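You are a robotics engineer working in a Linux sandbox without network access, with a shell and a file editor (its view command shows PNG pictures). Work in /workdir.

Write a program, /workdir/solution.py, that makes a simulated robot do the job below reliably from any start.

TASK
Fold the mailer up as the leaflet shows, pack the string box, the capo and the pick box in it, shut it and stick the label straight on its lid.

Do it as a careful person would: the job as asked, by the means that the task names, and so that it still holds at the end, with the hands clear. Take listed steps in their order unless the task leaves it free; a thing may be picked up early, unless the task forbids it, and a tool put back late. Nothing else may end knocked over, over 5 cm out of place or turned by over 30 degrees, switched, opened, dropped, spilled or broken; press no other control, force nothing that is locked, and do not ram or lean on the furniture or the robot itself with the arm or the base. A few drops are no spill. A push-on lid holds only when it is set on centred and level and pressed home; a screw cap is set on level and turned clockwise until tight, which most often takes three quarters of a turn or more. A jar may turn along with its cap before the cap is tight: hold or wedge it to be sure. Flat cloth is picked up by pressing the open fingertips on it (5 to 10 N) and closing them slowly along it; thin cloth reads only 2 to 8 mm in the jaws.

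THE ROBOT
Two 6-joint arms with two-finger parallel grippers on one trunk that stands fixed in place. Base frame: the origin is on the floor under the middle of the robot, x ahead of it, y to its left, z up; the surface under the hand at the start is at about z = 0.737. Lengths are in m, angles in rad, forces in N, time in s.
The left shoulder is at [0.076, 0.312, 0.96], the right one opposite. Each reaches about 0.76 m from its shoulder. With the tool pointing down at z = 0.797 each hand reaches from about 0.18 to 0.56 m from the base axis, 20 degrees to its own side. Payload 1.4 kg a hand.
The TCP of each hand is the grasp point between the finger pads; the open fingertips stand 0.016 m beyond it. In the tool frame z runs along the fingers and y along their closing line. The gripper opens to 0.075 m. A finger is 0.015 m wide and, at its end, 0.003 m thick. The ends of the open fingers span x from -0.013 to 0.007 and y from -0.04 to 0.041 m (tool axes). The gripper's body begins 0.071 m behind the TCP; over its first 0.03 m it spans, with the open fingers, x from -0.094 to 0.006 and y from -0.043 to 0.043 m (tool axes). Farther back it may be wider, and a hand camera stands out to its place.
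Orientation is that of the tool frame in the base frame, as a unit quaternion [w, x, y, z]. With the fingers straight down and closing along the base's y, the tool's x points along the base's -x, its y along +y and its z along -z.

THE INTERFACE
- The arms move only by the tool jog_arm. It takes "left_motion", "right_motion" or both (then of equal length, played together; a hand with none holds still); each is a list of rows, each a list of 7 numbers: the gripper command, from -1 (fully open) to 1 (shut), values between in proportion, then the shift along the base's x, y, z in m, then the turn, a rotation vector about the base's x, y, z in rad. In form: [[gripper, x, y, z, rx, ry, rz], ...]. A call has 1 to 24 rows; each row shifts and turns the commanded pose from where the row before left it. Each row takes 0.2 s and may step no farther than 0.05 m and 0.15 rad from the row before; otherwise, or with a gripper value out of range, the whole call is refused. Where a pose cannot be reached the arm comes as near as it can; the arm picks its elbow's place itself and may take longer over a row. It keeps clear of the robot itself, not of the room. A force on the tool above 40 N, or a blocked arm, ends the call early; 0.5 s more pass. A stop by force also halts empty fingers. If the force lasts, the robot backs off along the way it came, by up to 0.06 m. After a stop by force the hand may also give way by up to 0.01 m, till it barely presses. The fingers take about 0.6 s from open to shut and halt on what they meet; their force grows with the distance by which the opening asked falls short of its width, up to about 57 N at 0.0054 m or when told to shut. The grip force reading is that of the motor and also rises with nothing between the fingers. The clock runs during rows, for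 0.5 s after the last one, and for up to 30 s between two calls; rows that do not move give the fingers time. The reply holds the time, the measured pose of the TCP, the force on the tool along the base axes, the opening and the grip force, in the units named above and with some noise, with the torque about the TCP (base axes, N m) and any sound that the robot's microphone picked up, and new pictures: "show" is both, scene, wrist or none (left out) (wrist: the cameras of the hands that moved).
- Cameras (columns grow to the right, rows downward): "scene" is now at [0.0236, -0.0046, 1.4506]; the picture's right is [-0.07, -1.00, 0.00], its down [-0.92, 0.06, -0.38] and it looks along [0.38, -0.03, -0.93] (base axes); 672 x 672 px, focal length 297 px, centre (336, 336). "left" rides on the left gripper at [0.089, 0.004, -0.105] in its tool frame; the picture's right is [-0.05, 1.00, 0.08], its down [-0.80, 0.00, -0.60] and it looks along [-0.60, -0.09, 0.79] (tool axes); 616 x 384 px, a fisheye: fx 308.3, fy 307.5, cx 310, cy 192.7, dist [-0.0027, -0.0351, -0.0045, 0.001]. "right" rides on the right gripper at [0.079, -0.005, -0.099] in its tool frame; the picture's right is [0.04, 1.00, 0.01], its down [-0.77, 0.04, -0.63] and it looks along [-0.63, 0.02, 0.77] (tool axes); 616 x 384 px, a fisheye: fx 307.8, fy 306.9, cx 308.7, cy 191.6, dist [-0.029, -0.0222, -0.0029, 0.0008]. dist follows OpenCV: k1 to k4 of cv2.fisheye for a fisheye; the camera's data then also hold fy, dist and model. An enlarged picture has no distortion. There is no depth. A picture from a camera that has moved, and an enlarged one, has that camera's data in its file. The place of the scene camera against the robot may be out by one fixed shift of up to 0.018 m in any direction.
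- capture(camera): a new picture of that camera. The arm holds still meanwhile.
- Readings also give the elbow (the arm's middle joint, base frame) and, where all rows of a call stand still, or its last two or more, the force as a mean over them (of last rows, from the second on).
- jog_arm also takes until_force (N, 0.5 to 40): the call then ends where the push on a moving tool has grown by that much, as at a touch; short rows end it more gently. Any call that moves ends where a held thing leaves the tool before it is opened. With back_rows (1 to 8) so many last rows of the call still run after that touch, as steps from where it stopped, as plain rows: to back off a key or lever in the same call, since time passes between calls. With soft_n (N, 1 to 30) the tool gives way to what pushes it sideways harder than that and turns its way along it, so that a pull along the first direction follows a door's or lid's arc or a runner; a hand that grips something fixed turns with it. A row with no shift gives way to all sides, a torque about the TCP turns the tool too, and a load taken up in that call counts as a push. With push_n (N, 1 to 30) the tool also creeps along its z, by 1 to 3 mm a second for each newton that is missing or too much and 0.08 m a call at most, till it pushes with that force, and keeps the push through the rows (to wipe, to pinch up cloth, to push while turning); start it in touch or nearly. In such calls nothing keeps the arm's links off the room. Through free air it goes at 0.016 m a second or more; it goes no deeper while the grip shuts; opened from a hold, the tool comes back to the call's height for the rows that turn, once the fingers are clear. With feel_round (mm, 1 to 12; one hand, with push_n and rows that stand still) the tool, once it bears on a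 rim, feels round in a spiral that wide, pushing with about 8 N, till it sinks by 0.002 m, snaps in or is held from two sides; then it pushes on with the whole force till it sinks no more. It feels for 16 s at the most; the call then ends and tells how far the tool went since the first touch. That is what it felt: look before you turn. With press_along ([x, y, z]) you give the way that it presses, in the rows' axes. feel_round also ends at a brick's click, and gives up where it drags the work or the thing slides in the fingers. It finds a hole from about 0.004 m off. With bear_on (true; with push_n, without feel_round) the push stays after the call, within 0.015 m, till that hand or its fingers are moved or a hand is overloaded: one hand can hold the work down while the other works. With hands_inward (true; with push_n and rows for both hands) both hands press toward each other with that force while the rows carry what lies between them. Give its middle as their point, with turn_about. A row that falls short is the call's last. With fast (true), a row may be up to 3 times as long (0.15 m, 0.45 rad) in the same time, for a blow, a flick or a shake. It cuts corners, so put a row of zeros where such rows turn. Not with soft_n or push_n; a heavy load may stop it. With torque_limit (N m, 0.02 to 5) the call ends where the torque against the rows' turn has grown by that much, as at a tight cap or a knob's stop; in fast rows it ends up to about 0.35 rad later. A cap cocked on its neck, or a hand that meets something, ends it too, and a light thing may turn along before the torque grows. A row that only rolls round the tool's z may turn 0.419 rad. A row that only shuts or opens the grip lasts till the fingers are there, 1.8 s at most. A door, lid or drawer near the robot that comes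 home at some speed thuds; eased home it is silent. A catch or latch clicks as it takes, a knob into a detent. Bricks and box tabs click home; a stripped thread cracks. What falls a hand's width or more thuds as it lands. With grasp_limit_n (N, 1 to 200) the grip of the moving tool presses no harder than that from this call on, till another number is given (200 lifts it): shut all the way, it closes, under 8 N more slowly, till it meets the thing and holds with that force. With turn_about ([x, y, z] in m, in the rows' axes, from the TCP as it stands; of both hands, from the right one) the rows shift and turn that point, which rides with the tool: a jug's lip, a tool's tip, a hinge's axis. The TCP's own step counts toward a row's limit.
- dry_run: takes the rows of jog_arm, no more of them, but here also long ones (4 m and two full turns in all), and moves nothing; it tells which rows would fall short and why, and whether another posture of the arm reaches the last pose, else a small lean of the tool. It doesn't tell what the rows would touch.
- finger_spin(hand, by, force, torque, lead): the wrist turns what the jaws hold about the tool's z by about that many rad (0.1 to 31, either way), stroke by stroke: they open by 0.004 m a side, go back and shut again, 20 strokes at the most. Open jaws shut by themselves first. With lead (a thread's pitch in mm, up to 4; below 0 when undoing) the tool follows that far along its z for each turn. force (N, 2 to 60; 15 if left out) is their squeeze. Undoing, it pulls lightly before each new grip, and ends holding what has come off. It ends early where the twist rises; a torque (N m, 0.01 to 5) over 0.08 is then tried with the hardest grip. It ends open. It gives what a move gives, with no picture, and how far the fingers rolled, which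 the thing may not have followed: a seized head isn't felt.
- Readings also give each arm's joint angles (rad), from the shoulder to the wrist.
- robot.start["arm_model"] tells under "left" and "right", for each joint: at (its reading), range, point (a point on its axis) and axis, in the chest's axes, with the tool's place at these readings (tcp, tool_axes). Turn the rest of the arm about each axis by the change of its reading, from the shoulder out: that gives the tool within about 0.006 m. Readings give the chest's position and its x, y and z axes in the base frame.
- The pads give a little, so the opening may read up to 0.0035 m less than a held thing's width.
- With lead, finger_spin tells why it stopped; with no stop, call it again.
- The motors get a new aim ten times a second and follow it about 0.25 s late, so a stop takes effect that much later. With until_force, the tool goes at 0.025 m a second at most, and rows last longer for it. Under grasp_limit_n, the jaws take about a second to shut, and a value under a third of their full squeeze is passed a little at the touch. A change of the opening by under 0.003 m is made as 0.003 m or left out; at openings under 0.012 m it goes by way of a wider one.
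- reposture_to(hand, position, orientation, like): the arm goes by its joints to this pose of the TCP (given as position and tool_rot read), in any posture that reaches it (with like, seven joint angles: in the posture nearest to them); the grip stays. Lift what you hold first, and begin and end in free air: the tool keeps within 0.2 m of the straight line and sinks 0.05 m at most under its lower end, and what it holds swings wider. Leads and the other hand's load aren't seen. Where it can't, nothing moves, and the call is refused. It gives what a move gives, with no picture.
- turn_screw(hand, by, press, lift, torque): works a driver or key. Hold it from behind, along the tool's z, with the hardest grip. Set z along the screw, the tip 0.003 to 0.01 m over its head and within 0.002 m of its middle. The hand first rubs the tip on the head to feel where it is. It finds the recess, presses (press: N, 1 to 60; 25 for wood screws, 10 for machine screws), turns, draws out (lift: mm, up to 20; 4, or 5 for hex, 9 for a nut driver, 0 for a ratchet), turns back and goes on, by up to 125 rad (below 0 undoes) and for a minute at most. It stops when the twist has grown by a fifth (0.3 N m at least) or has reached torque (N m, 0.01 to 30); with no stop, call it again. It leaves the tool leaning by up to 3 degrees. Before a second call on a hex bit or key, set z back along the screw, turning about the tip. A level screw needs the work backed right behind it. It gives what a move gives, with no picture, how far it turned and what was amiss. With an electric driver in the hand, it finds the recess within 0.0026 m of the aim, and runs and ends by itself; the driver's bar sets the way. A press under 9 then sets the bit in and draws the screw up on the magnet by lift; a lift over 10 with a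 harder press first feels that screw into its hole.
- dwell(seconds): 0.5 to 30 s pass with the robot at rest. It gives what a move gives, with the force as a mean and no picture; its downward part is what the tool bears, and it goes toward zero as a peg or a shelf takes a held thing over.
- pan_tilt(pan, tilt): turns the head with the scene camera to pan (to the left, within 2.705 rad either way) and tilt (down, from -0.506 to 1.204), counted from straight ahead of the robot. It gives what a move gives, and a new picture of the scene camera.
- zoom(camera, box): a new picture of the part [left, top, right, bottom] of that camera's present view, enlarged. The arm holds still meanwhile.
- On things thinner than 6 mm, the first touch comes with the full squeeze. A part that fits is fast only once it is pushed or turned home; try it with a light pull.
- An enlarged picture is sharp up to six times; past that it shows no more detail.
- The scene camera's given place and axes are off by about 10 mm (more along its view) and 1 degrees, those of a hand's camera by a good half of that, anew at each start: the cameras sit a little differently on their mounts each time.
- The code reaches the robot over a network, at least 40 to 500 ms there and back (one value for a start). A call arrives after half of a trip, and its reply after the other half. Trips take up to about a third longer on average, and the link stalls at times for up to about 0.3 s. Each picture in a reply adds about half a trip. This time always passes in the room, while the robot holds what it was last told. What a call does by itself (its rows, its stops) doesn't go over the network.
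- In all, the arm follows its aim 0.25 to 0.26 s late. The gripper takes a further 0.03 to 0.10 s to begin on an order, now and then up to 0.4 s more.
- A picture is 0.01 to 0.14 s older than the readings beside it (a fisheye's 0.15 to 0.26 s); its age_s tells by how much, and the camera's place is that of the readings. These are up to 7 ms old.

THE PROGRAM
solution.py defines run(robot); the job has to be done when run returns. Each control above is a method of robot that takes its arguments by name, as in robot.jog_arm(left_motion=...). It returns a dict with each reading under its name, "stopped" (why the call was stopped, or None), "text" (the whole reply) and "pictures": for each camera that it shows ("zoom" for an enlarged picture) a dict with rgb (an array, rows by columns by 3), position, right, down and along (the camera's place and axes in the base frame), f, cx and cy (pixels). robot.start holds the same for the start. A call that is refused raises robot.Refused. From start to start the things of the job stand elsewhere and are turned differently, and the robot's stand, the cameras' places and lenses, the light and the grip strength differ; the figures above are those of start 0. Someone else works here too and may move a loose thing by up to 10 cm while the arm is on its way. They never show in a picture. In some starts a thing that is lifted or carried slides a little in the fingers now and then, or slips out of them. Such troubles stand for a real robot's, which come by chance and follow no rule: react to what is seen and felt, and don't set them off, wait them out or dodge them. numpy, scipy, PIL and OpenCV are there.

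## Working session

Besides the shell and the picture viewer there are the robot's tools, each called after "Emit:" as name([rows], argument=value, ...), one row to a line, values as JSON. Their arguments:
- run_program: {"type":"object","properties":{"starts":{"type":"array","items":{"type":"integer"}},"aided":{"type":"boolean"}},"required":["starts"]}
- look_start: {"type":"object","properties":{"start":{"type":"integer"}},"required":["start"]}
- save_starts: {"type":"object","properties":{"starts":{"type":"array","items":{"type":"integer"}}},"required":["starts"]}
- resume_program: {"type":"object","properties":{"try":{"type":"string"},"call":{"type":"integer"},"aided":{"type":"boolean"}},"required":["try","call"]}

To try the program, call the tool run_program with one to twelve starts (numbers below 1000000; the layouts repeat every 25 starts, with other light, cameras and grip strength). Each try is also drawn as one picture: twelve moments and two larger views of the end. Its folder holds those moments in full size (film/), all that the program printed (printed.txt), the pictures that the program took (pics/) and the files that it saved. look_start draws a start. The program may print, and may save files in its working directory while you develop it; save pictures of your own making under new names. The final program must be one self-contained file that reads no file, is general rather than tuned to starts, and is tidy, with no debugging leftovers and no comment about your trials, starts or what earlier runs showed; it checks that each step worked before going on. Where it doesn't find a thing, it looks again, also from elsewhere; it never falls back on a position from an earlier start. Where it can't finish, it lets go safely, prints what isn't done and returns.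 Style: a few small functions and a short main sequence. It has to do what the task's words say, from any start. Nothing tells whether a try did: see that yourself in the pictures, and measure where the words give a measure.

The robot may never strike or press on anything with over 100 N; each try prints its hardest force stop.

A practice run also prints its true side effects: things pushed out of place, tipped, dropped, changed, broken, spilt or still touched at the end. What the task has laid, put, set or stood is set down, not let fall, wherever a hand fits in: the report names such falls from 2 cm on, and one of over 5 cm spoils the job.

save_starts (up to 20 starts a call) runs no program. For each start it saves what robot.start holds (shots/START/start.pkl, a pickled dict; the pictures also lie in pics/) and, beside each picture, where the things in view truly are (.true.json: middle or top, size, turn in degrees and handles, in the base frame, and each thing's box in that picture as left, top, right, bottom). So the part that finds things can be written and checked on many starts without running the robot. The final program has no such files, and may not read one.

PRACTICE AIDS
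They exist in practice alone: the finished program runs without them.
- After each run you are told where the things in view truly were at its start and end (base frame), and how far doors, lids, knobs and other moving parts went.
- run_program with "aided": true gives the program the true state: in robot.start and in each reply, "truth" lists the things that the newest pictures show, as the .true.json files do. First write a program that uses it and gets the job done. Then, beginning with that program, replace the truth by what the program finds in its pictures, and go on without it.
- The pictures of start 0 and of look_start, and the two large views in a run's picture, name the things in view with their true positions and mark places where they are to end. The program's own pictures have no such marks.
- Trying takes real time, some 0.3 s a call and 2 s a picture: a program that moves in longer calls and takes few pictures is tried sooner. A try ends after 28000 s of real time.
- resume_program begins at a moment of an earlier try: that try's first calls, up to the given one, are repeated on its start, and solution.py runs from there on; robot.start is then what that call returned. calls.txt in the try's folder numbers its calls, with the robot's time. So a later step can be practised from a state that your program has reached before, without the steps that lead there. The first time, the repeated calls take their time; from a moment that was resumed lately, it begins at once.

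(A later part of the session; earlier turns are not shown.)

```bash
            break
        shift_mailer(rig, goal)
    ways = weigh(world.place())[1]
    if not ways:
        raise Trouble("there is no room for the arms to do it")
    return ways


def place_dislikes(rig, wish):
    dislikes = crowding(rig, PLACES) + (((PLACES - wish) / [0.035, 0.1, 0.22]) ** 2).sum(1)
    return dislikes - dislikes.min()


def shift_mailer(rig, goal):
    for _ in range(10):
        stop = next_stop(rig, goal)
        move_mailer(rig, stop)
        if np.allclose(stop[:2], goal[:2]):
            return
    raise Trouble("the mailer does not turn")


def make_sure(rig, seen, place):
    """Go on only if a thing is still seen in its place, or was found there again after the arms had hidden it."""
    if not seen and not any(np.linalg.norm(place - doubt) < 0.006 for doubt in rig.doubts):
        rig.doubts.append(place)
        raise Doubt("it is not seen where it was")


def check_mailer(rig):
    rig.world.loosen(0.001, 0.5)
    make_sure(rig, rig.world.see(rig.close_view(rig.at(0, 50, 30), 0.27), WIDE[3:]), rig.at(0, 0))


def set_to(rig, wish, hand, work, hold):
    """Bring a hand to the beginning of its work and let the other one hold the mailer. Both plans are (options, card to avoid)."""
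    world, other = rig.world, OTHER[hand]
    ways = make_room(rig, {hand: (list(work[0]), work[1]), other: hold}, wish)
    planned = world.place()
    rig.travel({h: way[0] for h, way in ways.items()})
    check_mailer(rig)
    take_hold(rig, {other: ways[other].carried(*motion(planned, world.place()))})
    world.loosen(0.003, 1)
    world.see(rig.view(hand))
    return ways[hand].carried(*motion(planned, world.place()))


def draw_back(rig, hand):
    """Ease off and take a hand out of whatever it is in."""
    rig.trim[hand] = np.zeros(3)
    pose = Pose(*rig.pose(hand), min(rig.gap(hand) + 0.015, OPEN))
    options = [(dislike, [pose.back(far).moved(UP * high)])
               for dislike, far, high in ((30, 0, 0.005), (0, 0.06, 0.01), (2, 0.03, 0.04), (4, 0, 0.06), (15, 0.025, 0.005))]
    rig.move({hand: [pose] + options[rig.rate(hand, options, rig.world.card())[0].argmin()][1]}, step=0.012)


def persist(rig, what, step, is_done, tries=4):
    """Take a step until it is seen to be done. Both are told how often it has been taken before."""
    rig.doubts, failures = [], 0
    while failures < tries and len(rig.doubts) < 12:
        try:
            step(failures)
        except Trouble as trouble:
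            print(f"{what}: {trouble}")
            failures -= isinstance(trouble, Doubt)
            for hand in set(HANDS) - set(rig.exits):
                draw_back(rig, hand)
        let_go(rig)
        if is_done(max(failures, 0)):
            return
        failures += 1
    raise Trouble(f"{what} does not work")
E
python3 - <<'E'
def sub(f,a,b):
    s=open(f).read(); assert s.count(a)==1,(f,a,s.count(a)); open(f,'w').write(s.replace(a,b))
sub('/workdir/src/a_geo.py','''    """A step cannot be done or did not work."""
''','''    """A step cannot be done or did not work."""


class Doubt(Trouble):
    """A thing may have been moved; nothing has been tried yet."""
''')
E
cat > src/h_walls.py <<'E'
# ---------------------------------------------------------------- front and back walls

FORE = {"front": -1, "back": 1}
FINGER_EDGES = np.concatenate([np.linspace(b[k], b[k + 4], 12) for b in hand_blocks(0)[:2] for k in range(12)])


def prise_way(hinge, radius, angle, lean, camera, grip):
    """One finger's pad presses on a flat panel's cut edge and takes it up by friction."""
    R = hinge.tool(84, lean, camera)
    finger = R[:, 1] * np.sign(R[:, 1] @ hinge.flat) * 0.025 - UP * 0.006 * abs(np.sin(rad(lean)))

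    def pose(r, a, height, inward=0.0, lift=0.0):
        return Pose(hinge.at(radius + r, a) + UP * (height - CARD / 2) / 1000 - finger, R, 0.05,
                    lift * hinge.along(a + 90) - inward * hinge.along(a))
    return [pose(7, 0, 22), pose(4, 0, 4), pose(4, 0, -4), pose(4, 0, -2, 0, -3.5), pose(-1, 0, -2, grip, -3.5), pose(-1, 0, 7, grip, 1)] + [
        pose(-1, angle * s, 0, grip, 1) for s in (0.3, 0.5, 0.75, 1)]


def prise(rig, hand, way):
    """Take a flat panel up by its edge; a finger that slips over the edge shoots inward and tries again."""
    inward = unit(way[4].force * LEVEL)
    for _ in range(4):
        rig.move({hand: way[:2]}, step=0.012)
        rig.settle(hand, within=0.0012)
        rig.push(hand, way[2:4], step=0.004)
        rig.push(hand, way[4:5], step=0.004, wait=2)
        before = (rig.pose(hand)[0] - way[5].p) @ inward
        rig.push(hand, way[5:6], step=0.004)
        if (rig.pose(hand)[0] - way[5].p) @ inward < min(0.009, before + 0.004):
            rig.push(hand, way[6:], step=0.01, wait=7)
            rig.trim[hand] *= 0
            return
        rig.push(hand, [way[0].moved(inward * 0.02)], step=0.012)
    raise Trouble("a flap does not come up from the table")


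def pinch(rig, hand, way, step=0.012):
    rig.move({hand: way}, step=step, wait=4, grasp_limit_n=200)
    if rig.gap(hand) < 0.001:
        raise Trouble("the fingers close on nothing")


def sweeping(hinge, radius, angle, R, depth, out, force=0.0):
    """The pose in which shut fingers push a panel round its crease, reaching behind it by depth past the edge that faces out."""
    hull = FINGER_EDGES @ R.T * 1000
    behind = hull[hull @ out < depth] @ hinge.along(angle + 90)
    return Pose(hinge.at(radius, angle, -behind.max()), R, 0.0, force * hinge.along(angle + 90))


def tip_options(rig, wall):
    """Ways to prise a left ear up, take it by its faces, tip its wall up with it and press it flat again."""
    name, f = wall[0] + "earL", FORE[wall]
    hinge, edge, ear = crease(rig, wall, 0), crease(rig, name, 82 * f), crease(rig, name, 87 * f)
    for slant, lean, camera, lift in product((-8, 0, 8), (-24, -12, 0, 12, 24), (1, -1), (44, 54)):
        R, up = ear.tool(56, lean, camera), prise_way(edge, 57.2, 56, slant, camera, 3.5)
        under = [ear.pushing(r, 0, R, 0.07).moved(UP * h) for r, h in ((70, 0.03), (63, 0.004), (45, 0.004))]
        grip = Pose(ear.at(25, 56), R)
        top = hinge.turned(grip, lift)
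        down = [Pose(rig.at(-u, f * v, w), up[0].R) for u, v, w in ((128, 58, 70), (132, 64, 30), (138, 69, 4))]
        lying = rig.world.angle(name) < 12
        yield (slant / 5) ** 2 + abs(lean) / 20 + (54 - lift) / 5, Way(
            prise=up * lying, off=[up[-1].eased(rig.way(-1, 0, 1) * 0.015)] * lying + under[:1], pinch=under[1:] + [grip],
            lift=[hinge.turned(grip, lift / 2), top], leave=[top.back(0.045, gap=0.04), down[0]], flatten=down[1:] + [down[2].moved(force=-2 * UP)])


def tip_wall(rig, wall):
    world, ear = rig.world, wall[0] + "earL"
    spots = [(abs(u - 10) / 30 + (50 - v) / 20, u, FORE[wall] * v) for u in (-10, 20, 50, 80) for v in (30, 48)]
    way = set_to(rig, FOR_WALLS, LEFT, (tip_options(rig, wall), world.card([ear, wall, "outerL"])),
                 (pin_options(rig, spots, 12), world.card(**{wall: 54})))
    if way.prise:
        prise(rig, LEFT, way.prise)
    rig.push(LEFT, way.off, step=0.015)
    pinch(rig, LEFT, way.pinch, 0.01)
    rig.move({LEFT: way.lift}, step=0.008, turn=0.08, wait=14)
    rig.move({LEFT: [way.lift[-1].moved(gap=0.04)]}, wait=1)
    rig.move({LEFT: way.leave}, step=0.025)
    rig.move({LEFT: way.flatten}, step=0.012, wait=5)
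    rig.move({LEFT: way.flatten[::-1]}, step=0.015)
    world.expect(0, **{wall: 18, ear: 9})


def front_options(rig):
    """Ways to push the front wall up and over with one open finger."""
    angles = np.linspace(rig.world.angle("front"), 158, 11)
    for u, lean, camera, first in product((26, 45), (-30, -15, 0, 15, 30), (1, -1), (62, 72)):
        wall = crease(rig, "front", -u)
        push = [wall.pushing(55, a, wall.tool(np.interp(a, (20, 110), (first, 90)), lean, camera), 0.035, 12, 4.5 * (a > angles[0])) for a in angles]
        near = [push[0].moved(rig.way(0, -1) * 0.012 + UP * h) for h in (0.045, 0)]
        yield (lean / 25) ** 2 + (first - 62 + u - 26) / 10, Way(near=near, push=push)


def fold_front(rig):
    world = rig.world
    spots = [(abs(u - 10) / 30 + abs(v - 10) / 20, u, v) for u in (-10, 15, 40) for v in (10, 25)]
    way = set_to(rig, FOR_WALLS, LEFT, (front_options(rig), world.card(["front", "fearL", "fearR"])),
                 (pin_options(rig, spots, 22), world.card(front=145)))
    rig.move({LEFT: way.near}, step=0.015)
    rig.track(LEFT, way.push)
    rig.call("dwell", seconds=4)
    rig.trim[LEFT] *= 0
    upright = min(way.push, key=lambda pose: abs(rig.local(pose.p)[1] + 48))
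    back = [pose.eased() for pose in way.push[::-1] if rig.local(pose.p)[1] >= rig.local(upright.p)[1]]
    rig.push(LEFT, back + [upright.eased(UP * 0.04)], step=0.015)
    world.expect(0, front=85)


def lid_raise_options(rig):
    """Ways to take the lid, and the back wall with it, up by a finger behind its wing."""
    start, table = rig.world.angle("back"), rig.at(0, 0, 3)[2]
    for near, far, tilt, first in product((-0.6, -0.35, -0.1), (-0.1, 0.1), (60, 70), (54, 64)):
        push = []
        for angle in (start - 3, *np.linspace(start + 10, 106, 6)):
            toward, lean, u, radius, force = (np.interp(angle, (start, 45, 70, 100), values) for values in (
                (near, near / 2, far, far), (first, 80, 75, tilt), (113, 110, 103, 96), (130, 130, 125, 120), (0, 2, 2, 2)))
            pose = sweeping(crease(rig, "back", -u), radius, angle, tilted(rig, (-1, toward), lean, (0, -1)), 133 - u, rig.way(-1, 0), force)
            push.append(pose.moved(UP * max(0, table - pose.p[2])))
        yield (64 - first) / 5 - 2 * near - 4 * far, Way(
            near=[push[0].moved(rig.way(-1, 0, 0.8) * 0.06), push[0].moved(rig.way(-1, 0, 0.2) * 0.03), push[0]], push=push[1:],
            leave=[push[-2].eased(), push[-4].eased(), push[-4].eased(rig.way(-1, 0) * 0.055)])


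def raise_lid(rig):
    world = rig.world
    spots = [(abs(u - 10) / 30 + abs(v - 10) / 20, u, v) for u in (0, 20, 40) for v in (10, -15)]
    way = set_to(rig, FOR_WALLS, LEFT, (lid_raise_options(rig), world.card(["back", "lid", "tuck", "wingL", "bearL"])),
                 (pin_options(rig, spots, 14), world.card(back=106)))
    rig.move({LEFT: way.near}, step=0.015)
    rig.move({LEFT: way.push}, step=0.015, wait=18)
    rig.move({LEFT: way.leave}, step=0.025)
    world.expect(0, back=55)


def lid_over_options(rig):
    """Ways to lay the standing lid over the floor, by a finger that slides from behind its tuck flap toward the wall."""
    start, out = rig.world.angle("back"), rig.way(-1, 0)
    for toward, first, camera in product((-0.25, -0.05, 0.15), (55, 68, 80), (0, 1, 3)):
        push = [sweeping(crease(rig, "back", -u), radius, angle, tilted(rig, (-1, toward), tilt, (-roll * camera, -1)), 27, out, force)
                for angle, radius, u, tilt, roll, force in (
                    (start - 5, 190, 56, first, 0, 0), ((start + 80) / 2, 190, 56, first, 0, 1), (88, 190, 56, first, 0, 1),
                    (100, 190, 56, first, 0, 1), (113, 188, 56, first, 0, 1.2), (128, 175, 55, 50, 0.1, 1.3),
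                    (139, 135, 45, 35, 0.3, 1.7), (149, 95, 35, 25, 0.7, 2.4), (158, 68, 30, 20, 1, 3.5))]
        yield 1.6 - camera / 3 - 4 * toward, Way(near=[push[0].moved(out * 0.05), push[0]], push=push[1:],
                                                 leave=[pose.eased() for pose in push[-2:0:-1]] + [push[1].eased(out * 0.05)])


def lay_lid_over(rig):
    world = rig.world
    spots = [(abs(u - 186) / 15 + abs(v) / 20, u, v) for u in (175, 186, 200) for v in (0, -25)]
    way = set_to(rig, FOR_WALLS, LEFT, (lid_over_options(rig), world.card(["back", "lid", "tuck", "wingL", "wingR", "bearL", "bearR"])),
                 (pin_options(rig, spots, 24), world.card(back=145)))
    rig.move({LEFT: way.near}, step=0.015)
    rig.move({LEFT: way.push}, step=0.02, wait=20)
    rig.move({LEFT: way.leave}, step=0.025)
    world.expect(0, back=85)


def raise_wall(rig, wall):
    """Card springs back, so a wall is folded nearly flat over the floor to stay upright."""
    def step(_):
        if rig.world.angle(wall) < 10:
            tip_wall(rig, wall)
        elif wall == "front":
            fold_front(rig)
        elif rig.world.angle(wall) < 40:
            raise_lid(rig)
        else:
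            lay_lid_over(rig)

    def stands(tries):
        look(rig, {wall: np.arange(0, 106, 1.5)}, {wall[0] + "earL": range(0, 50, 4)})
        return rig.world.angle(wall) > 81 - 1.5 * tries
    persist(rig, f"raising the {wall} wall", step, stands, 8)
E
cat > src/i_sides.py <<'E'
# ---------------------------------------------------------------- ears and side walls

def ear_options(rig, hand, wall, peak):
    """Ways to push an ear of a standing wall round with the shut fingers."""
    s, f, name = SIDE[hand], FORE[wall], wall[0] + "ear" + END[hand]
    ear, upward = crease(rig, name, 86 * f), crease(rig, wall, 0).along(rig.world.angle(wall))
    for first, last, roll in product(((25, 0), (45, 0), (45, 0.4)), ((20, 0), (30, -1), (30, -4), (42, -1.5)), range(-120, 121, 30)):
        a, b = (Pose(UP, leaning(rig.way(s, toward * (f > 0)), tilt, roll)) for tilt, toward in (first, last))
        push = [sweeping(ear, 43, angle, a.toward(b, np.interp(angle, (30, 130), (0, 1))).R, 21, upward)
                for angle in np.linspace(rig.world.angle(name) - 16, peak, 10)]
        yield (first[0] / 40) ** 2 + (last[0] / 40) ** 2, Way(push=[push[0].back(0.04)] + push, leave=[push[-3].back(0.045)])


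def hold_for_side(rig, hand, force):
    """The plan by which the other hand holds the mailer while this one works at its side."""
    other = OTHER[hand]
    if rig.world.angle("outer" + END[other]) > 80:
        return wall_grip_options(rig, other, 22), rig.world.card([name + END[other] for name in ("outer", "top", "inner", "fear", "bear")])
    return pin_options(rig, [((u - 40) / 30, SIDE[other] * u, 0) for u in (40, 60, 125)], force), rig.world.card()


def fold_ear(rig, hand, wall):
    world, ear = rig.world, wall[0] + "ear" + END[hand]

    def step(tries):
        way = set_to(rig, FOR_SIDES, hand, (ear_options(rig, hand, wall, 170 + 4 * tries), world.card([ear])), hold_for_side(rig, hand, 16))
        rig.move({hand: way.push}, step=0.015, wait=10 + 10 * tries)
        rig.move({hand: way.leave}, step=0.02)
        world.expect(0, **{ear: 90})

    def is_in(tries):
        look(rig, {ear: range(0, 121, 3)})
        return world.angle(ear) > 82 - 3 * tries
    persist(rig, f"folding the {hand} {wall} ear in", step, is_in)


def side_lift_options(rig, hand):
    """Ways to prise a side flap up, bend its inner wall over, take that by the faces and lift the outer wall with it."""
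    s, outer = SIDE[hand], crease(rig, "outer" + END[hand], -8)
    lying = rig.world.angle("top" + END[hand]) < 20
    for slant, lean, camera in product((-8, 0, 8), (0, 12, 24, 32), (s, -s)):
        def held(angle, direction, radius=25, gap=0.0, force=0.0):
            return Pose(outer.next(55, angle).at(radius, direction), outer.tool(direction, s * lean, camera), gap, force * outer.along(angle + 90))

        def behind(direction, radius=59.6, overlap=16, angle=0, gap=0.0, force=0.0):
            return outer.next(55, angle).pushing(radius, direction, outer.tool(72, s * lean, camera), gap, overlap, force)
        up = prise_way(outer, 114.6, 20, slant, camera, 8)[:6] + [
            prise_way(outer.next(55, 7), 59.6, a, np.interp(a, (20, 80), (slant, s * lean)), camera, grip)[-1]
            for a, grip in ((10, 7), (30, 5.5), (48, 4.5), (65, 4), (80, 3.5), (93, 2.5))]
        yield (slant / 5) ** 2 + lean / 20, Way(
            prise=up * lying, under=[behind(75, 82, 0, gap=0.05), behind(55, 82, 0), behind(30, 82, 0), behind(8, 69, 0)],
            bend=[behind(a, angle=lift, force=1.8) for a, lift in ((45, 7), (75, 7), (100, 6), (120, 4), (140, 1), (155, 0), (168, 0))],
            over=[behind(a) for a in (150, 120, 90, 60)] + [held(0, 80, 80), held(0, 88, 75, 0.06), held(0, 88, gap=0.06)], pinch=[held(0, 88)],
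            lift=[held(20, 94, force=4.5), held(42, 98, force=4.5), held(62, 102, force=4)],
            leave=[held(34, 100), held(30, 100, gap=0.04), held(30, 92, 75, OPEN)])


def lift_side(rig, hand):
    world, flap = rig.world, [name + END[hand] for name in ("outer", "top", "inner")]
    way = set_to(rig, FOR_SIDES, hand, (side_lift_options(rig, hand), world.card(flap)), hold_for_side(rig, hand, 18))
    if way.prise:
        prise(rig, hand, way.prise)
    rig.push(hand, way.under, step=0.02)
    rig.push(hand, way.bend, step=0.012, wait=18)
    rig.push(hand, way.over, step=0.02)
    pinch(rig, hand, way.pinch)
    rig.push(hand, way.lift, step=0.01, wait=16)
    rig.push(hand, way.leave, step=0.012)
    world.expect(0, **dict(zip(flap, (28, 66, 0))))


def side_roll_options(rig, hand):
    """Ways to stand a side wall up with one finger, tip its inner wall over with the other and squeeze it home."""
    s, start = SIDE[hand], rig.world.angle("outer" + END[hand])
    for place, lean, camera in product((-6, -16), (12, 20, 28), (s, -s)):
        outer = crease(rig, "outer" + END[hand], place)

        def fork(angle, tool, gap=OPEN, overlap=12, force=3.5, length=56):
            return outer.pushing(length, angle, outer.tool(tool, s * lean, camera), max(gap, 0.0094), overlap, force).moved(gap=gap)
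        yield (lean / 25) ** 2 - (place + 6) / 20, Way(
            near=[fork(start, 85, OPEN, -30, 0, 75), fork(start - 6, 65, OPEN, -15, 0, 66), fork(start - 10, 55, OPEN, 8, 0)],
            stand=[fork(35, 52), fork(55, 46), fork(72, 40), fork(85, 36)],
            roll=[fork(*pose, 2.5) for pose in ((84, 36, 0.04, 12), (84, 55, 0.04, 13), (84, 72, 0.04, 16), (85, 84, 0.044, 22),
                                                (86, 90, 0.044, 32), (87, 90, 0.04, 42))],
            home=[fork(88, 90, 0, 42, 1), fork(90, 93, 0, 50, 0)],
            leave=[fork(90, 90, 0.03, overlap, 0).moved(outer.flat * 0.008) for overlap in (48, -25)])


def press_home(rig, hand, squeeze, deep):
    """Work the inner wall in over the ears, then stroke it down till its tabs click into the floor."""
    for _ in range(8):
        rig.move({hand: [squeeze]}, step=0.008, wait=4, grasp_limit_n=200)
        gap = rig.gap(hand)
        if gap < 0.012:
            rig.move({hand: [squeeze, deep.moved(force=-18 * UP)]}, step=0.012, wait=4, grasp_limit_n=22)
            rig.move({hand: [deep]}, step=0.015)
            if rig.heard("click"):
                return
        rig.move({hand: [squeeze.moved(gap=min(gap + 0.016, OPEN))]}, step=0.008, wait=1, grasp_limit_n=200)


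def roll_side(rig, hand):
    world, flap = rig.world, [name + END[hand] for name in ("outer", "top", "inner", "fear", "bear")]
    way = set_to(rig, FOR_SIDES, hand, (side_roll_options(rig, hand), world.card(flap)), hold_for_side(rig, hand, 18))
    rig.heard("click")
    rig.move({hand: way.near}, step=0.02)
    rig.track(hand, way.stand)
    rig.trim[hand] *= 0
    rig.move({hand: way.roll}, step=0.008, wait=2)
    press_home(rig, hand, *way.home)
    rig.push(hand, way.leave[:1], wait=3, grasp_limit_n=200)
    rig.move({hand: way.leave}, step=0.02)
    world.expect(0, **dict(zip(flap, (90, 84, 96))))


def fold_side(rig, hand):
    world = rig.world
    outer, top, inner = (name + END[hand] for name in ("outer", "top", "inner"))

    def step(_):
        (roll_side if world.angle(outer) > 15 and world.angle(top) + world.angle(inner) > 45 else lift_side)(rig, hand)

    def stands(_):
        look(rig, {outer: range(0, 96, 4), top: range(-int(world.angle(inner)), 181 - int(world.angle(inner)), 6)})
        return world.angle(outer) > 80 and world.angle(top) + world.angle(inner) > 165
    persist(rig, f"folding the {hand} side wall", step, stands, 7)
E
cat > src/j_pack.py <<'E'
# ---------------------------------------------------------------- packing

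SLOT = {"string box": 52, "pick box": -54, "capo": -2}      # where each thing goes, along u (mm)


def pack_options(rig, thing, u):
    """Ways to take a thing by its sides and set it down in the mailer, its length from front to back."""
    middle, axes, half = thing
    across = np.arctan2(*(rig.way(0, 1) @ axes)[1::-1]) % np.pi
    for quarter, lean, side, v, turn in product(range(4), (-30, -15, 0, 15, 25, 35), (0, -7, 7, -14, 14), (4, -10), (across, across - np.pi)):
        width, base = 2 * half[1 - quarter % 2], axes @ rot(UP * quarter * np.pi / 2)
        if width > 0.063 or v - half[0] * 1000 < -45:
            continue
        level = base @ rot([0, -rad(lean), 0]) @ DOWN
        pick = Pose(middle + UP * (0.007 - half[2]), rot(base[:, 0] * rad(side)) @ level, min(width + 0.026, OPEN))
        place = Pose(rig.at(u, v, CARD + 7 + abs(u) / 25), rot(rig.way(0, -1) * u / 440) @ rot(UP * turn) @ level)
        yield (lean / 25) ** 2 + (side / 5) ** 2 + (4 - v) / 10 + 3 * (quarter % 2), Way(
            near=[pick.back(0.06), pick.back(0.018)], take=[pick, pick.moved(gap=0.0)],
            carry=[pick.moved(UP * 0.025, gap=0.0)] + [
                Pose(pick.p + (place.p - pick.p) * k + UP * 0.072, rot(UP * turn * k) @ level) for k in (0.1, 0.4, 0.7, 1)],
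            lower=[place.moved(UP * 0.026), place], leave=[place.moved(UP * h, gap=width + 0.007) for h in (0, 0.07)])


def put_in(rig, name):
    world, thing = rig.world, rig.obstacles.pop(name)
    options, planned = list(pack_options(rig, thing, SLOT[name])), world.place()
    hand = min(HANDS, key=lambda h: rig.rate(h, options, world.card())[0].min())
    try:
        way = rig.best({hand: (options, world.card())})[hand]
    finally:
        rig.obstacles[name] = thing
    rig.travel({hand: way[0]})
    seen = find_item(name, rig.view(hand), thing.middle * LEVEL + rig.at(0, 0) * UP, 0.08)
    make_sure(rig, seen and np.linalg.norm(seen.middle - thing.middle) < 0.012 and abs(seen.axes[:, 0] @ thing.axes[:, 1]) < 0.15, thing.middle)
    near = way.carried(np.eye(3), ((seen or thing).middle - thing.middle) * LEVEL)
    rig.move({hand: near.near})
    rig.settle(hand)
    rig.move({hand: near.take[:1]}, step=0.012)
    rig.move({hand: near.take[1:]}, wait=6, grasp_limit_n=10)
    for stretch in (near.carry[:1], way.carry[1:], way.lower[:1]):
        rig.move({hand: stretch}, step=0.025, turn=0.12)
        if rig.gap(hand) < 0.015:
            raise Trouble("it is not in the fingers")
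        if stretch[-1] is way.carry[-1]:
            rig.exits[hand] = way.carry[:0:-1] + near[4::-1]
            check_mailer(rig)
            del rig.exits[hand]
    way = way.carried(*motion(planned, world.place()))
    rig.settle(hand)
    rig.move({hand: way.lower}, step=0.01)
    rig.move({hand: way.leave}, step=0.015)
    rig.obstacles[name] = thing._replace(middle=way.lower[-1].p)


def pack(rig, name):
    def is_in(_):
        thing = rig.obstacles[name] = locate(rig, name, rig.obstacles[name].middle)
        look(rig)
        return abs(rig.local(thing.middle)[0] - SLOT[name]) < 15 and abs(rig.local(thing.middle)[1]) < 45
    is_in(0)
    persist(rig, f"packing the {name}", lambda _: put_in(rig, name), is_in, 5)
    del rig.obstacles[name]
E
cat > src/k_lid.py <<'E'
# ---------------------------------------------------------------- the lid

LID = ["lid", "tuck", "wingL", "wingR"]


def backstop(rig, hand):
    """The plan by which a hand stands its shut fingers on the table right behind the back wall."""
    s, options = SIDE[hand], []
    for u, tilt, away in product((38, 48), (44, 52), (0.02, 0.15)):
        hold = pressing(rig.at(s * u, 74, 1), tilted(rig, (s, away), tilt, (0, -1)), 10)
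        options.append(((u - 38) / 10 + 5 * away, Way(near=[hold[0].moved(rig.way(s, 0.4) * far) for far in (0.09, 0.01)], hold=hold[1:])))
    return options, rig.world.card(["back"])


def wing_options(rig, hand, peak):
    """Ways to take a wing of the standing lid by its faces from above and bend it in."""
    name, s = "wing" + END[hand], SIDE[hand]
    wing, start = crease(rig, name, 198), rig.world.angle(name)
    for lean in (50, 58, 65):
        def held(angle, gap=0.0):
            return Pose(wing.at(29, angle), wing.tool(angle, -s * lean, s), gap)
        yield (lean - 50) / 4, Way(pinch=[held(start, 0.04).back(0.05), held(start, 0.04), held(start)],
                                   bend=[held(angle) for angle in np.linspace(start, peak, 8)[1:]],
                                   leave=[held(90), held(90, 0.03), held(90, 0.03).back(0.06)])


def tuck_options(rig, hand, wanted):
    """Ways to take the tuck flap by its faces and bend it forward."""
    s, a, b = SIDE[hand], rig.world.angle("lid"), rig.world.angle("tuck")
    for u, lean, camera, peak in product((0, s * 25), (0, 15, 30, 42), (1, -1), wanted - A([0, 9, 18])):
        lid = crease(rig, "lid", u)

        def held(angle, bend, radius=27, gap=0.0):
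            return Pose(lid.next(119.5, angle).at(radius, angle + bend), lid.tool(angle + bend, s * lean, camera), gap)
        yield (lean / 30) ** 2 + (wanted - peak) / 4 + abs(u) / 50, Way(
            pinch=[held(a, b, 75, 0.05), held(a, b, gap=0.05), held(a, b)],
            bend=[held(*angles) for angles in np.linspace((a, b), (-6, peak), 6)[1:]],
            leave=[held(0, 0.58 * peak, radius, gap) for radius, gap in ((27, 0), (27, 0.04), (75, 0.04))])


def fold_flap(rig, hand, name, options, peak, least):
    """Bend a wing or the tuck flap until it stays at the least angle."""
    world = rig.world

    def step(tries):
        way = set_to(rig, FOR_LID, hand, (options(rig, hand, peak + 6 * tries), world.card(LID)), backstop(rig, OTHER[hand]))
        pinch(rig, hand, way.pinch, 0.02)
        rig.move({hand: way.bend}, step=0.015, wait=22)
        rig.move({hand: way.leave}, step=0.02)
        world.expect(0, **{name: least + 5})

    def is_bent(tries):
        look(rig, {"lid": range(-10, 21, 2), name: range(0, 111, 4)})
        return world.angle(name) > least - 3 * tries
    persist(rig, f"folding the lid's {'tuck flap' if name == 'tuck' else hand + ' wing'}", step, is_bent)


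def nearer_hand(rig):
    return LEFT if rig.at(0, 0)[1] > -0.02 else RIGHT


def fold_lid_flaps(rig):
    for hand in (RIGHT, LEFT):
        fold_flap(rig, hand, "wing" + END[hand], wing_options, 154, 79)
    fold_flap(rig, nearer_hand(rig), "tuck", tuck_options, 105, 40)


def shut_options(rig, hand):
    """Ways to lead the lid down with one finger on the tuck flap, steering that in behind the front wall, and the other on the lid."""
    s, a, b = SIDE[hand], rig.world.angle("lid"), rig.world.angle("tuck")
    lid, play = crease(rig, "lid", -s * 45), rig.way(0, 1) * 0.006
    for lean, camera in product((0, 12, 24, 34), (1, -1)):
        lead = [Pose(lid.next(119.5, angle).at(38, angle + bend, -CARD / 2) + play * (back > 0) - gap / 2 * lid.along(tool + 90),
                     lid.tool(tool, s * lean, camera), gap, back * rig.way(0, 1) - down * UP)
                for angle, bend, tool, gap, back, down in (
                    (a, b, 10, 0.05, 0, 0), (a + 12, b + 8, 10, 0.05, 0, 1), (30, 78, 10, 0.05, 0, 2.5), (41, 100, 16, 0.046, 2, 2.5),
                    (49, 116, 22, 0.039, 2.3, 2.3), (57, 119, 26, 0.039, 2, 2), (66, 118, 30, 0.039, 1.5, 2), (75, 116, 32, 0.039, 1.5, 2))]
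        home = [lid.pushing(119.5, angle, lid.tool(tool, s * lean, camera), gap, reach).moved(play, force=-down * UP)
                for angle, tool, gap, reach, down in ((75, 12, 0.044, 40, 1.5), (77, -8, 0.06, 42, 1.5), (91, -8, 0.06, 42, 4))]
        yield (lean / 20) ** 2, Way(near=[lead[0].moved(-far * lid.along(a + b + 110)) for far in (0.03, 0.007)],
                                    lower=lead[:5], insert=lead[5:], home=home, leave=[home[-1].eased(UP * 0.07)])


def lead_lid_down(rig):
    world, hand = rig.world, nearer_hand(rig)
    way = set_to(rig, FOR_LID, hand, (shut_options(rig, hand), world.card(LID)), backstop(rig, OTHER[hand]))
    rig.move({hand: way.near})
    rig.settle(hand)
    rig.track(hand, way.lower, 0.016)
    ready = rig.goal[hand]
    rig.move({hand: [ready.moved(gap=0.018)]}, wait=18)
    rig.move({hand: [ready]}, wait=2)
    rig.track(hand, way.insert, 0.012)
    rig.trim[hand] *= 0.5
    rig.track(hand, way.home, 0.012)
    rig.call("dwell", seconds=3)
    rig.trim[hand] *= 0
    rig.push(hand, way.leave, step=0.02)
    world.expect(0, back=90, lid=90, tuck=90, wingL=90, wingR=90)


def is_shut(rig):
    """Look at the lid from the side, where a gaping one shows best."""
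    world, hand = rig.world, nearer_hand(rig)
    s = SIDE[hand]
    options = [(abs(tilt - 15) / 10 + abs(camera), [Pose(rig.at(s * 60, 0, 150), tilted(rig, (s, 0), tilt, (s, camera)), OPEN)])
               for tilt in (0, 15, 30) for camera in (0, -0.5, 0.5, -1)]
    rig.travel({hand: rig.best({hand: (options, world.card(lid=0))})[hand][0]})
    view = rig.view(hand)
    world.expect(30, lid=60, tuck=90)
    world.search_box(view, 0.024, 7.5)
    world.search_folds(view, {"lid": range(0, 95, 3), "tuck": range(40, 121, 10)})
    world.see(view)
    rig.park()
    look(rig)
    return world.angle("back") + world.angle("lid") > 174


def shut_lid(rig):
    persist(rig, "shutting the lid", lambda _: lead_lid_down(rig), lambda _: is_shut(rig), 2)
E
cat > src/l_label.py <<'E'
# ---------------------------------------------------------------- the label

LABEL_U, LID_TOP = 17, 57       # where the leaflet has the label, and the shut lid's height (mm)


def peel_options(label):
    """Ways to take the label by the edge that stands up from the feeder."""
    edge = Hinge(label.middle - 0.025 * label.axes[:, 0], label.axes[:, 1], -label.axes[:, 0])
    for angle, lean in product((35, 42, 49, 56, 62), (0, -8, 8)):
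        grip = Pose(edge.at(5, 35), edge.tool(angle, lean, -1))
        ready = grip.moved(gap=0.062 * np.sin(rad(angle)))
        yield (angle - 35) / 4 + abs(lean) / 2, Way(near=[ready.back(0.04), ready.back(0.003)], take=[grip.moved(gap=0.02), grip],
                                                   peel=[grip.moved(UP * 0.1)])


def lay_options(rig, grip, label):
    """Ways to lay the held label on the lid, far end first, and to draw the fingers off its near end."""
    square = rig.world.box()[0] @ rot(UP * np.pi / 2) @ label.axes.T @ grip.R
    for tilt in (50, 42, 34):
        R = rot(rig.way(1, 0) * (rad(tilt) - np.arctan2(square[:, 2] @ rig.way(0, 1), -square[2, 2]))) @ square
        lay = [Pose(rig.at(LABEL_U, 45 - r * np.cos(a), LID_TOP + r * np.sin(a)), R) for a, r in np.linspace((rad(45), 68), (rad(4), 66), 6)]
        free = lay[-1].moved(R[:, 1] * np.sign(R[2, 1]) * 0.006, gap=0.012)
        yield (50 - tilt) / 4, Way(near=[Pose(rig.at(LABEL_U, -20, 170), R), Pose(rig.at(LABEL_U, -28, 130), R)], lay=lay, open=[free],
                                   leave=[free.moved(rig.way(0, -1) * 0.044), free.moved(rig.way(0, -1) * 0.044 + UP * 0.03)])


def stick_label(rig):
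    world, things = rig.world, rig.obstacles
    label, feeder = things.pop("label"), things.pop("feeder")
    try:
        way = rig.best({RIGHT: (list(peel_options(label)), world.card())})[RIGHT]
    finally:
        things.update(label=label, feeder=feeder)
    ways = make_room(rig, {RIGHT: (list(lay_options(rig, way.take[-1], label)), world.card(LID + ["front"])),
                           LEFT: (pin_options(rig, [(0, LABEL_U, 25)], 6, LID_TOP), world.card())}, FOR_LID)
    rig.travel({RIGHT: way[0]})
    rig.move({RIGHT: way.near}, step=0.012)
    rig.settle(RIGHT)
    rig.move({RIGHT: way.take}, wait=4, grasp_limit_n=200)
    rig.move({RIGHT: way.peel}, step=0.006)
    if rig.gap(RIGHT) < 0.0001:
        raise Trouble("it is not in the fingers")
    del things["label"]
    way = ways[RIGHT]
    rig.travel({RIGHT: way[0]})
    rig.move({RIGHT: way.near + way.lay[:1]}, step=0.012)
    rig.settle(RIGHT)
    rig.move({RIGHT: way.lay}, step=0.005)
    rig.travel({LEFT: ways[LEFT][0]})
    take_hold(rig, {LEFT: ways[LEFT]})
    rig.move({RIGHT: way.open}, wait=3)
    rig.move({RIGHT: way.leave}, step=0.005)
    let_go(rig)


def rub_label(rig):
    """Stroke the label down from its middle toward both ends."""
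    hand = nearer_hand(rig)
    options = [((tilt / 25) ** 2, Way(strokes=[pose for u, v in product((0, -19, 19), (-38, 38)) for pose in (
        *pressing(rig.at(LABEL_U + u, -v / 8, LID_TOP), R, 4), *pressing(rig.at(LABEL_U + u, v, LID_TOP), R, 4)[::-1])])) for tilt, R in LEANS[::3]]
    way = rig.best({hand: (options, rig.world.card())})[hand]
    rig.travel({hand: way[0]})
    rig.move({hand: way}, step=0.012)
    rig.park()


def label_lid(rig):
    note_label(rig, locate(rig, "label", rig.obstacles["label"].middle))
    stick_label(rig)
    rub_label(rig)
E
cat > src/m_main.py <<'E'
# ---------------------------------------------------------------- the job

def square_up(rig):
    """Turn the blank, if need be, so that its lid points away from the robot."""
    def is_square(_):
        look(rig)
        return np.cos(rig.world.place()[2] - FOR_WALLS[2]) > np.cos(rad(30))
    if not is_square(0):
        persist(rig, "turning the blank", lambda _: shift_mailer(rig, PLACES[place_dislikes(rig, FOR_WALLS).argmin()]), is_square)


def steps():
    yield "finding the things", get_bearings
    yield "turning the blank", square_up
    for wall in FORE:
        yield f"raising the {wall} wall", partial(raise_wall, wall=wall)
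    for hand, wall in product(HANDS, FORE):
        yield f"folding the {hand} {wall} ear in", partial(fold_ear, hand=hand, wall=wall)
    for hand in HANDS:
        yield f"folding the {hand} side wall", partial(fold_side, hand=hand)
    for name in SLOT:
        yield f"packing the {name}", partial(pack, name=name)
    yield "folding the lid's flaps", fold_lid_flaps
    yield "shutting the lid", shut_lid
    yield "sticking the label on", label_lid


def run(robot):
    rig, to_do = Rig(robot), list(steps())
    try:
        while to_do:
            to_do[0][1](rig)
            del to_do[0]
    except (Trouble, robot.Refused) as trouble:
        print(f"Stopped: {trouble}. Not done: {', '.join(what for what, _ in to_do)}.")
E
```

```text
(no output)
```

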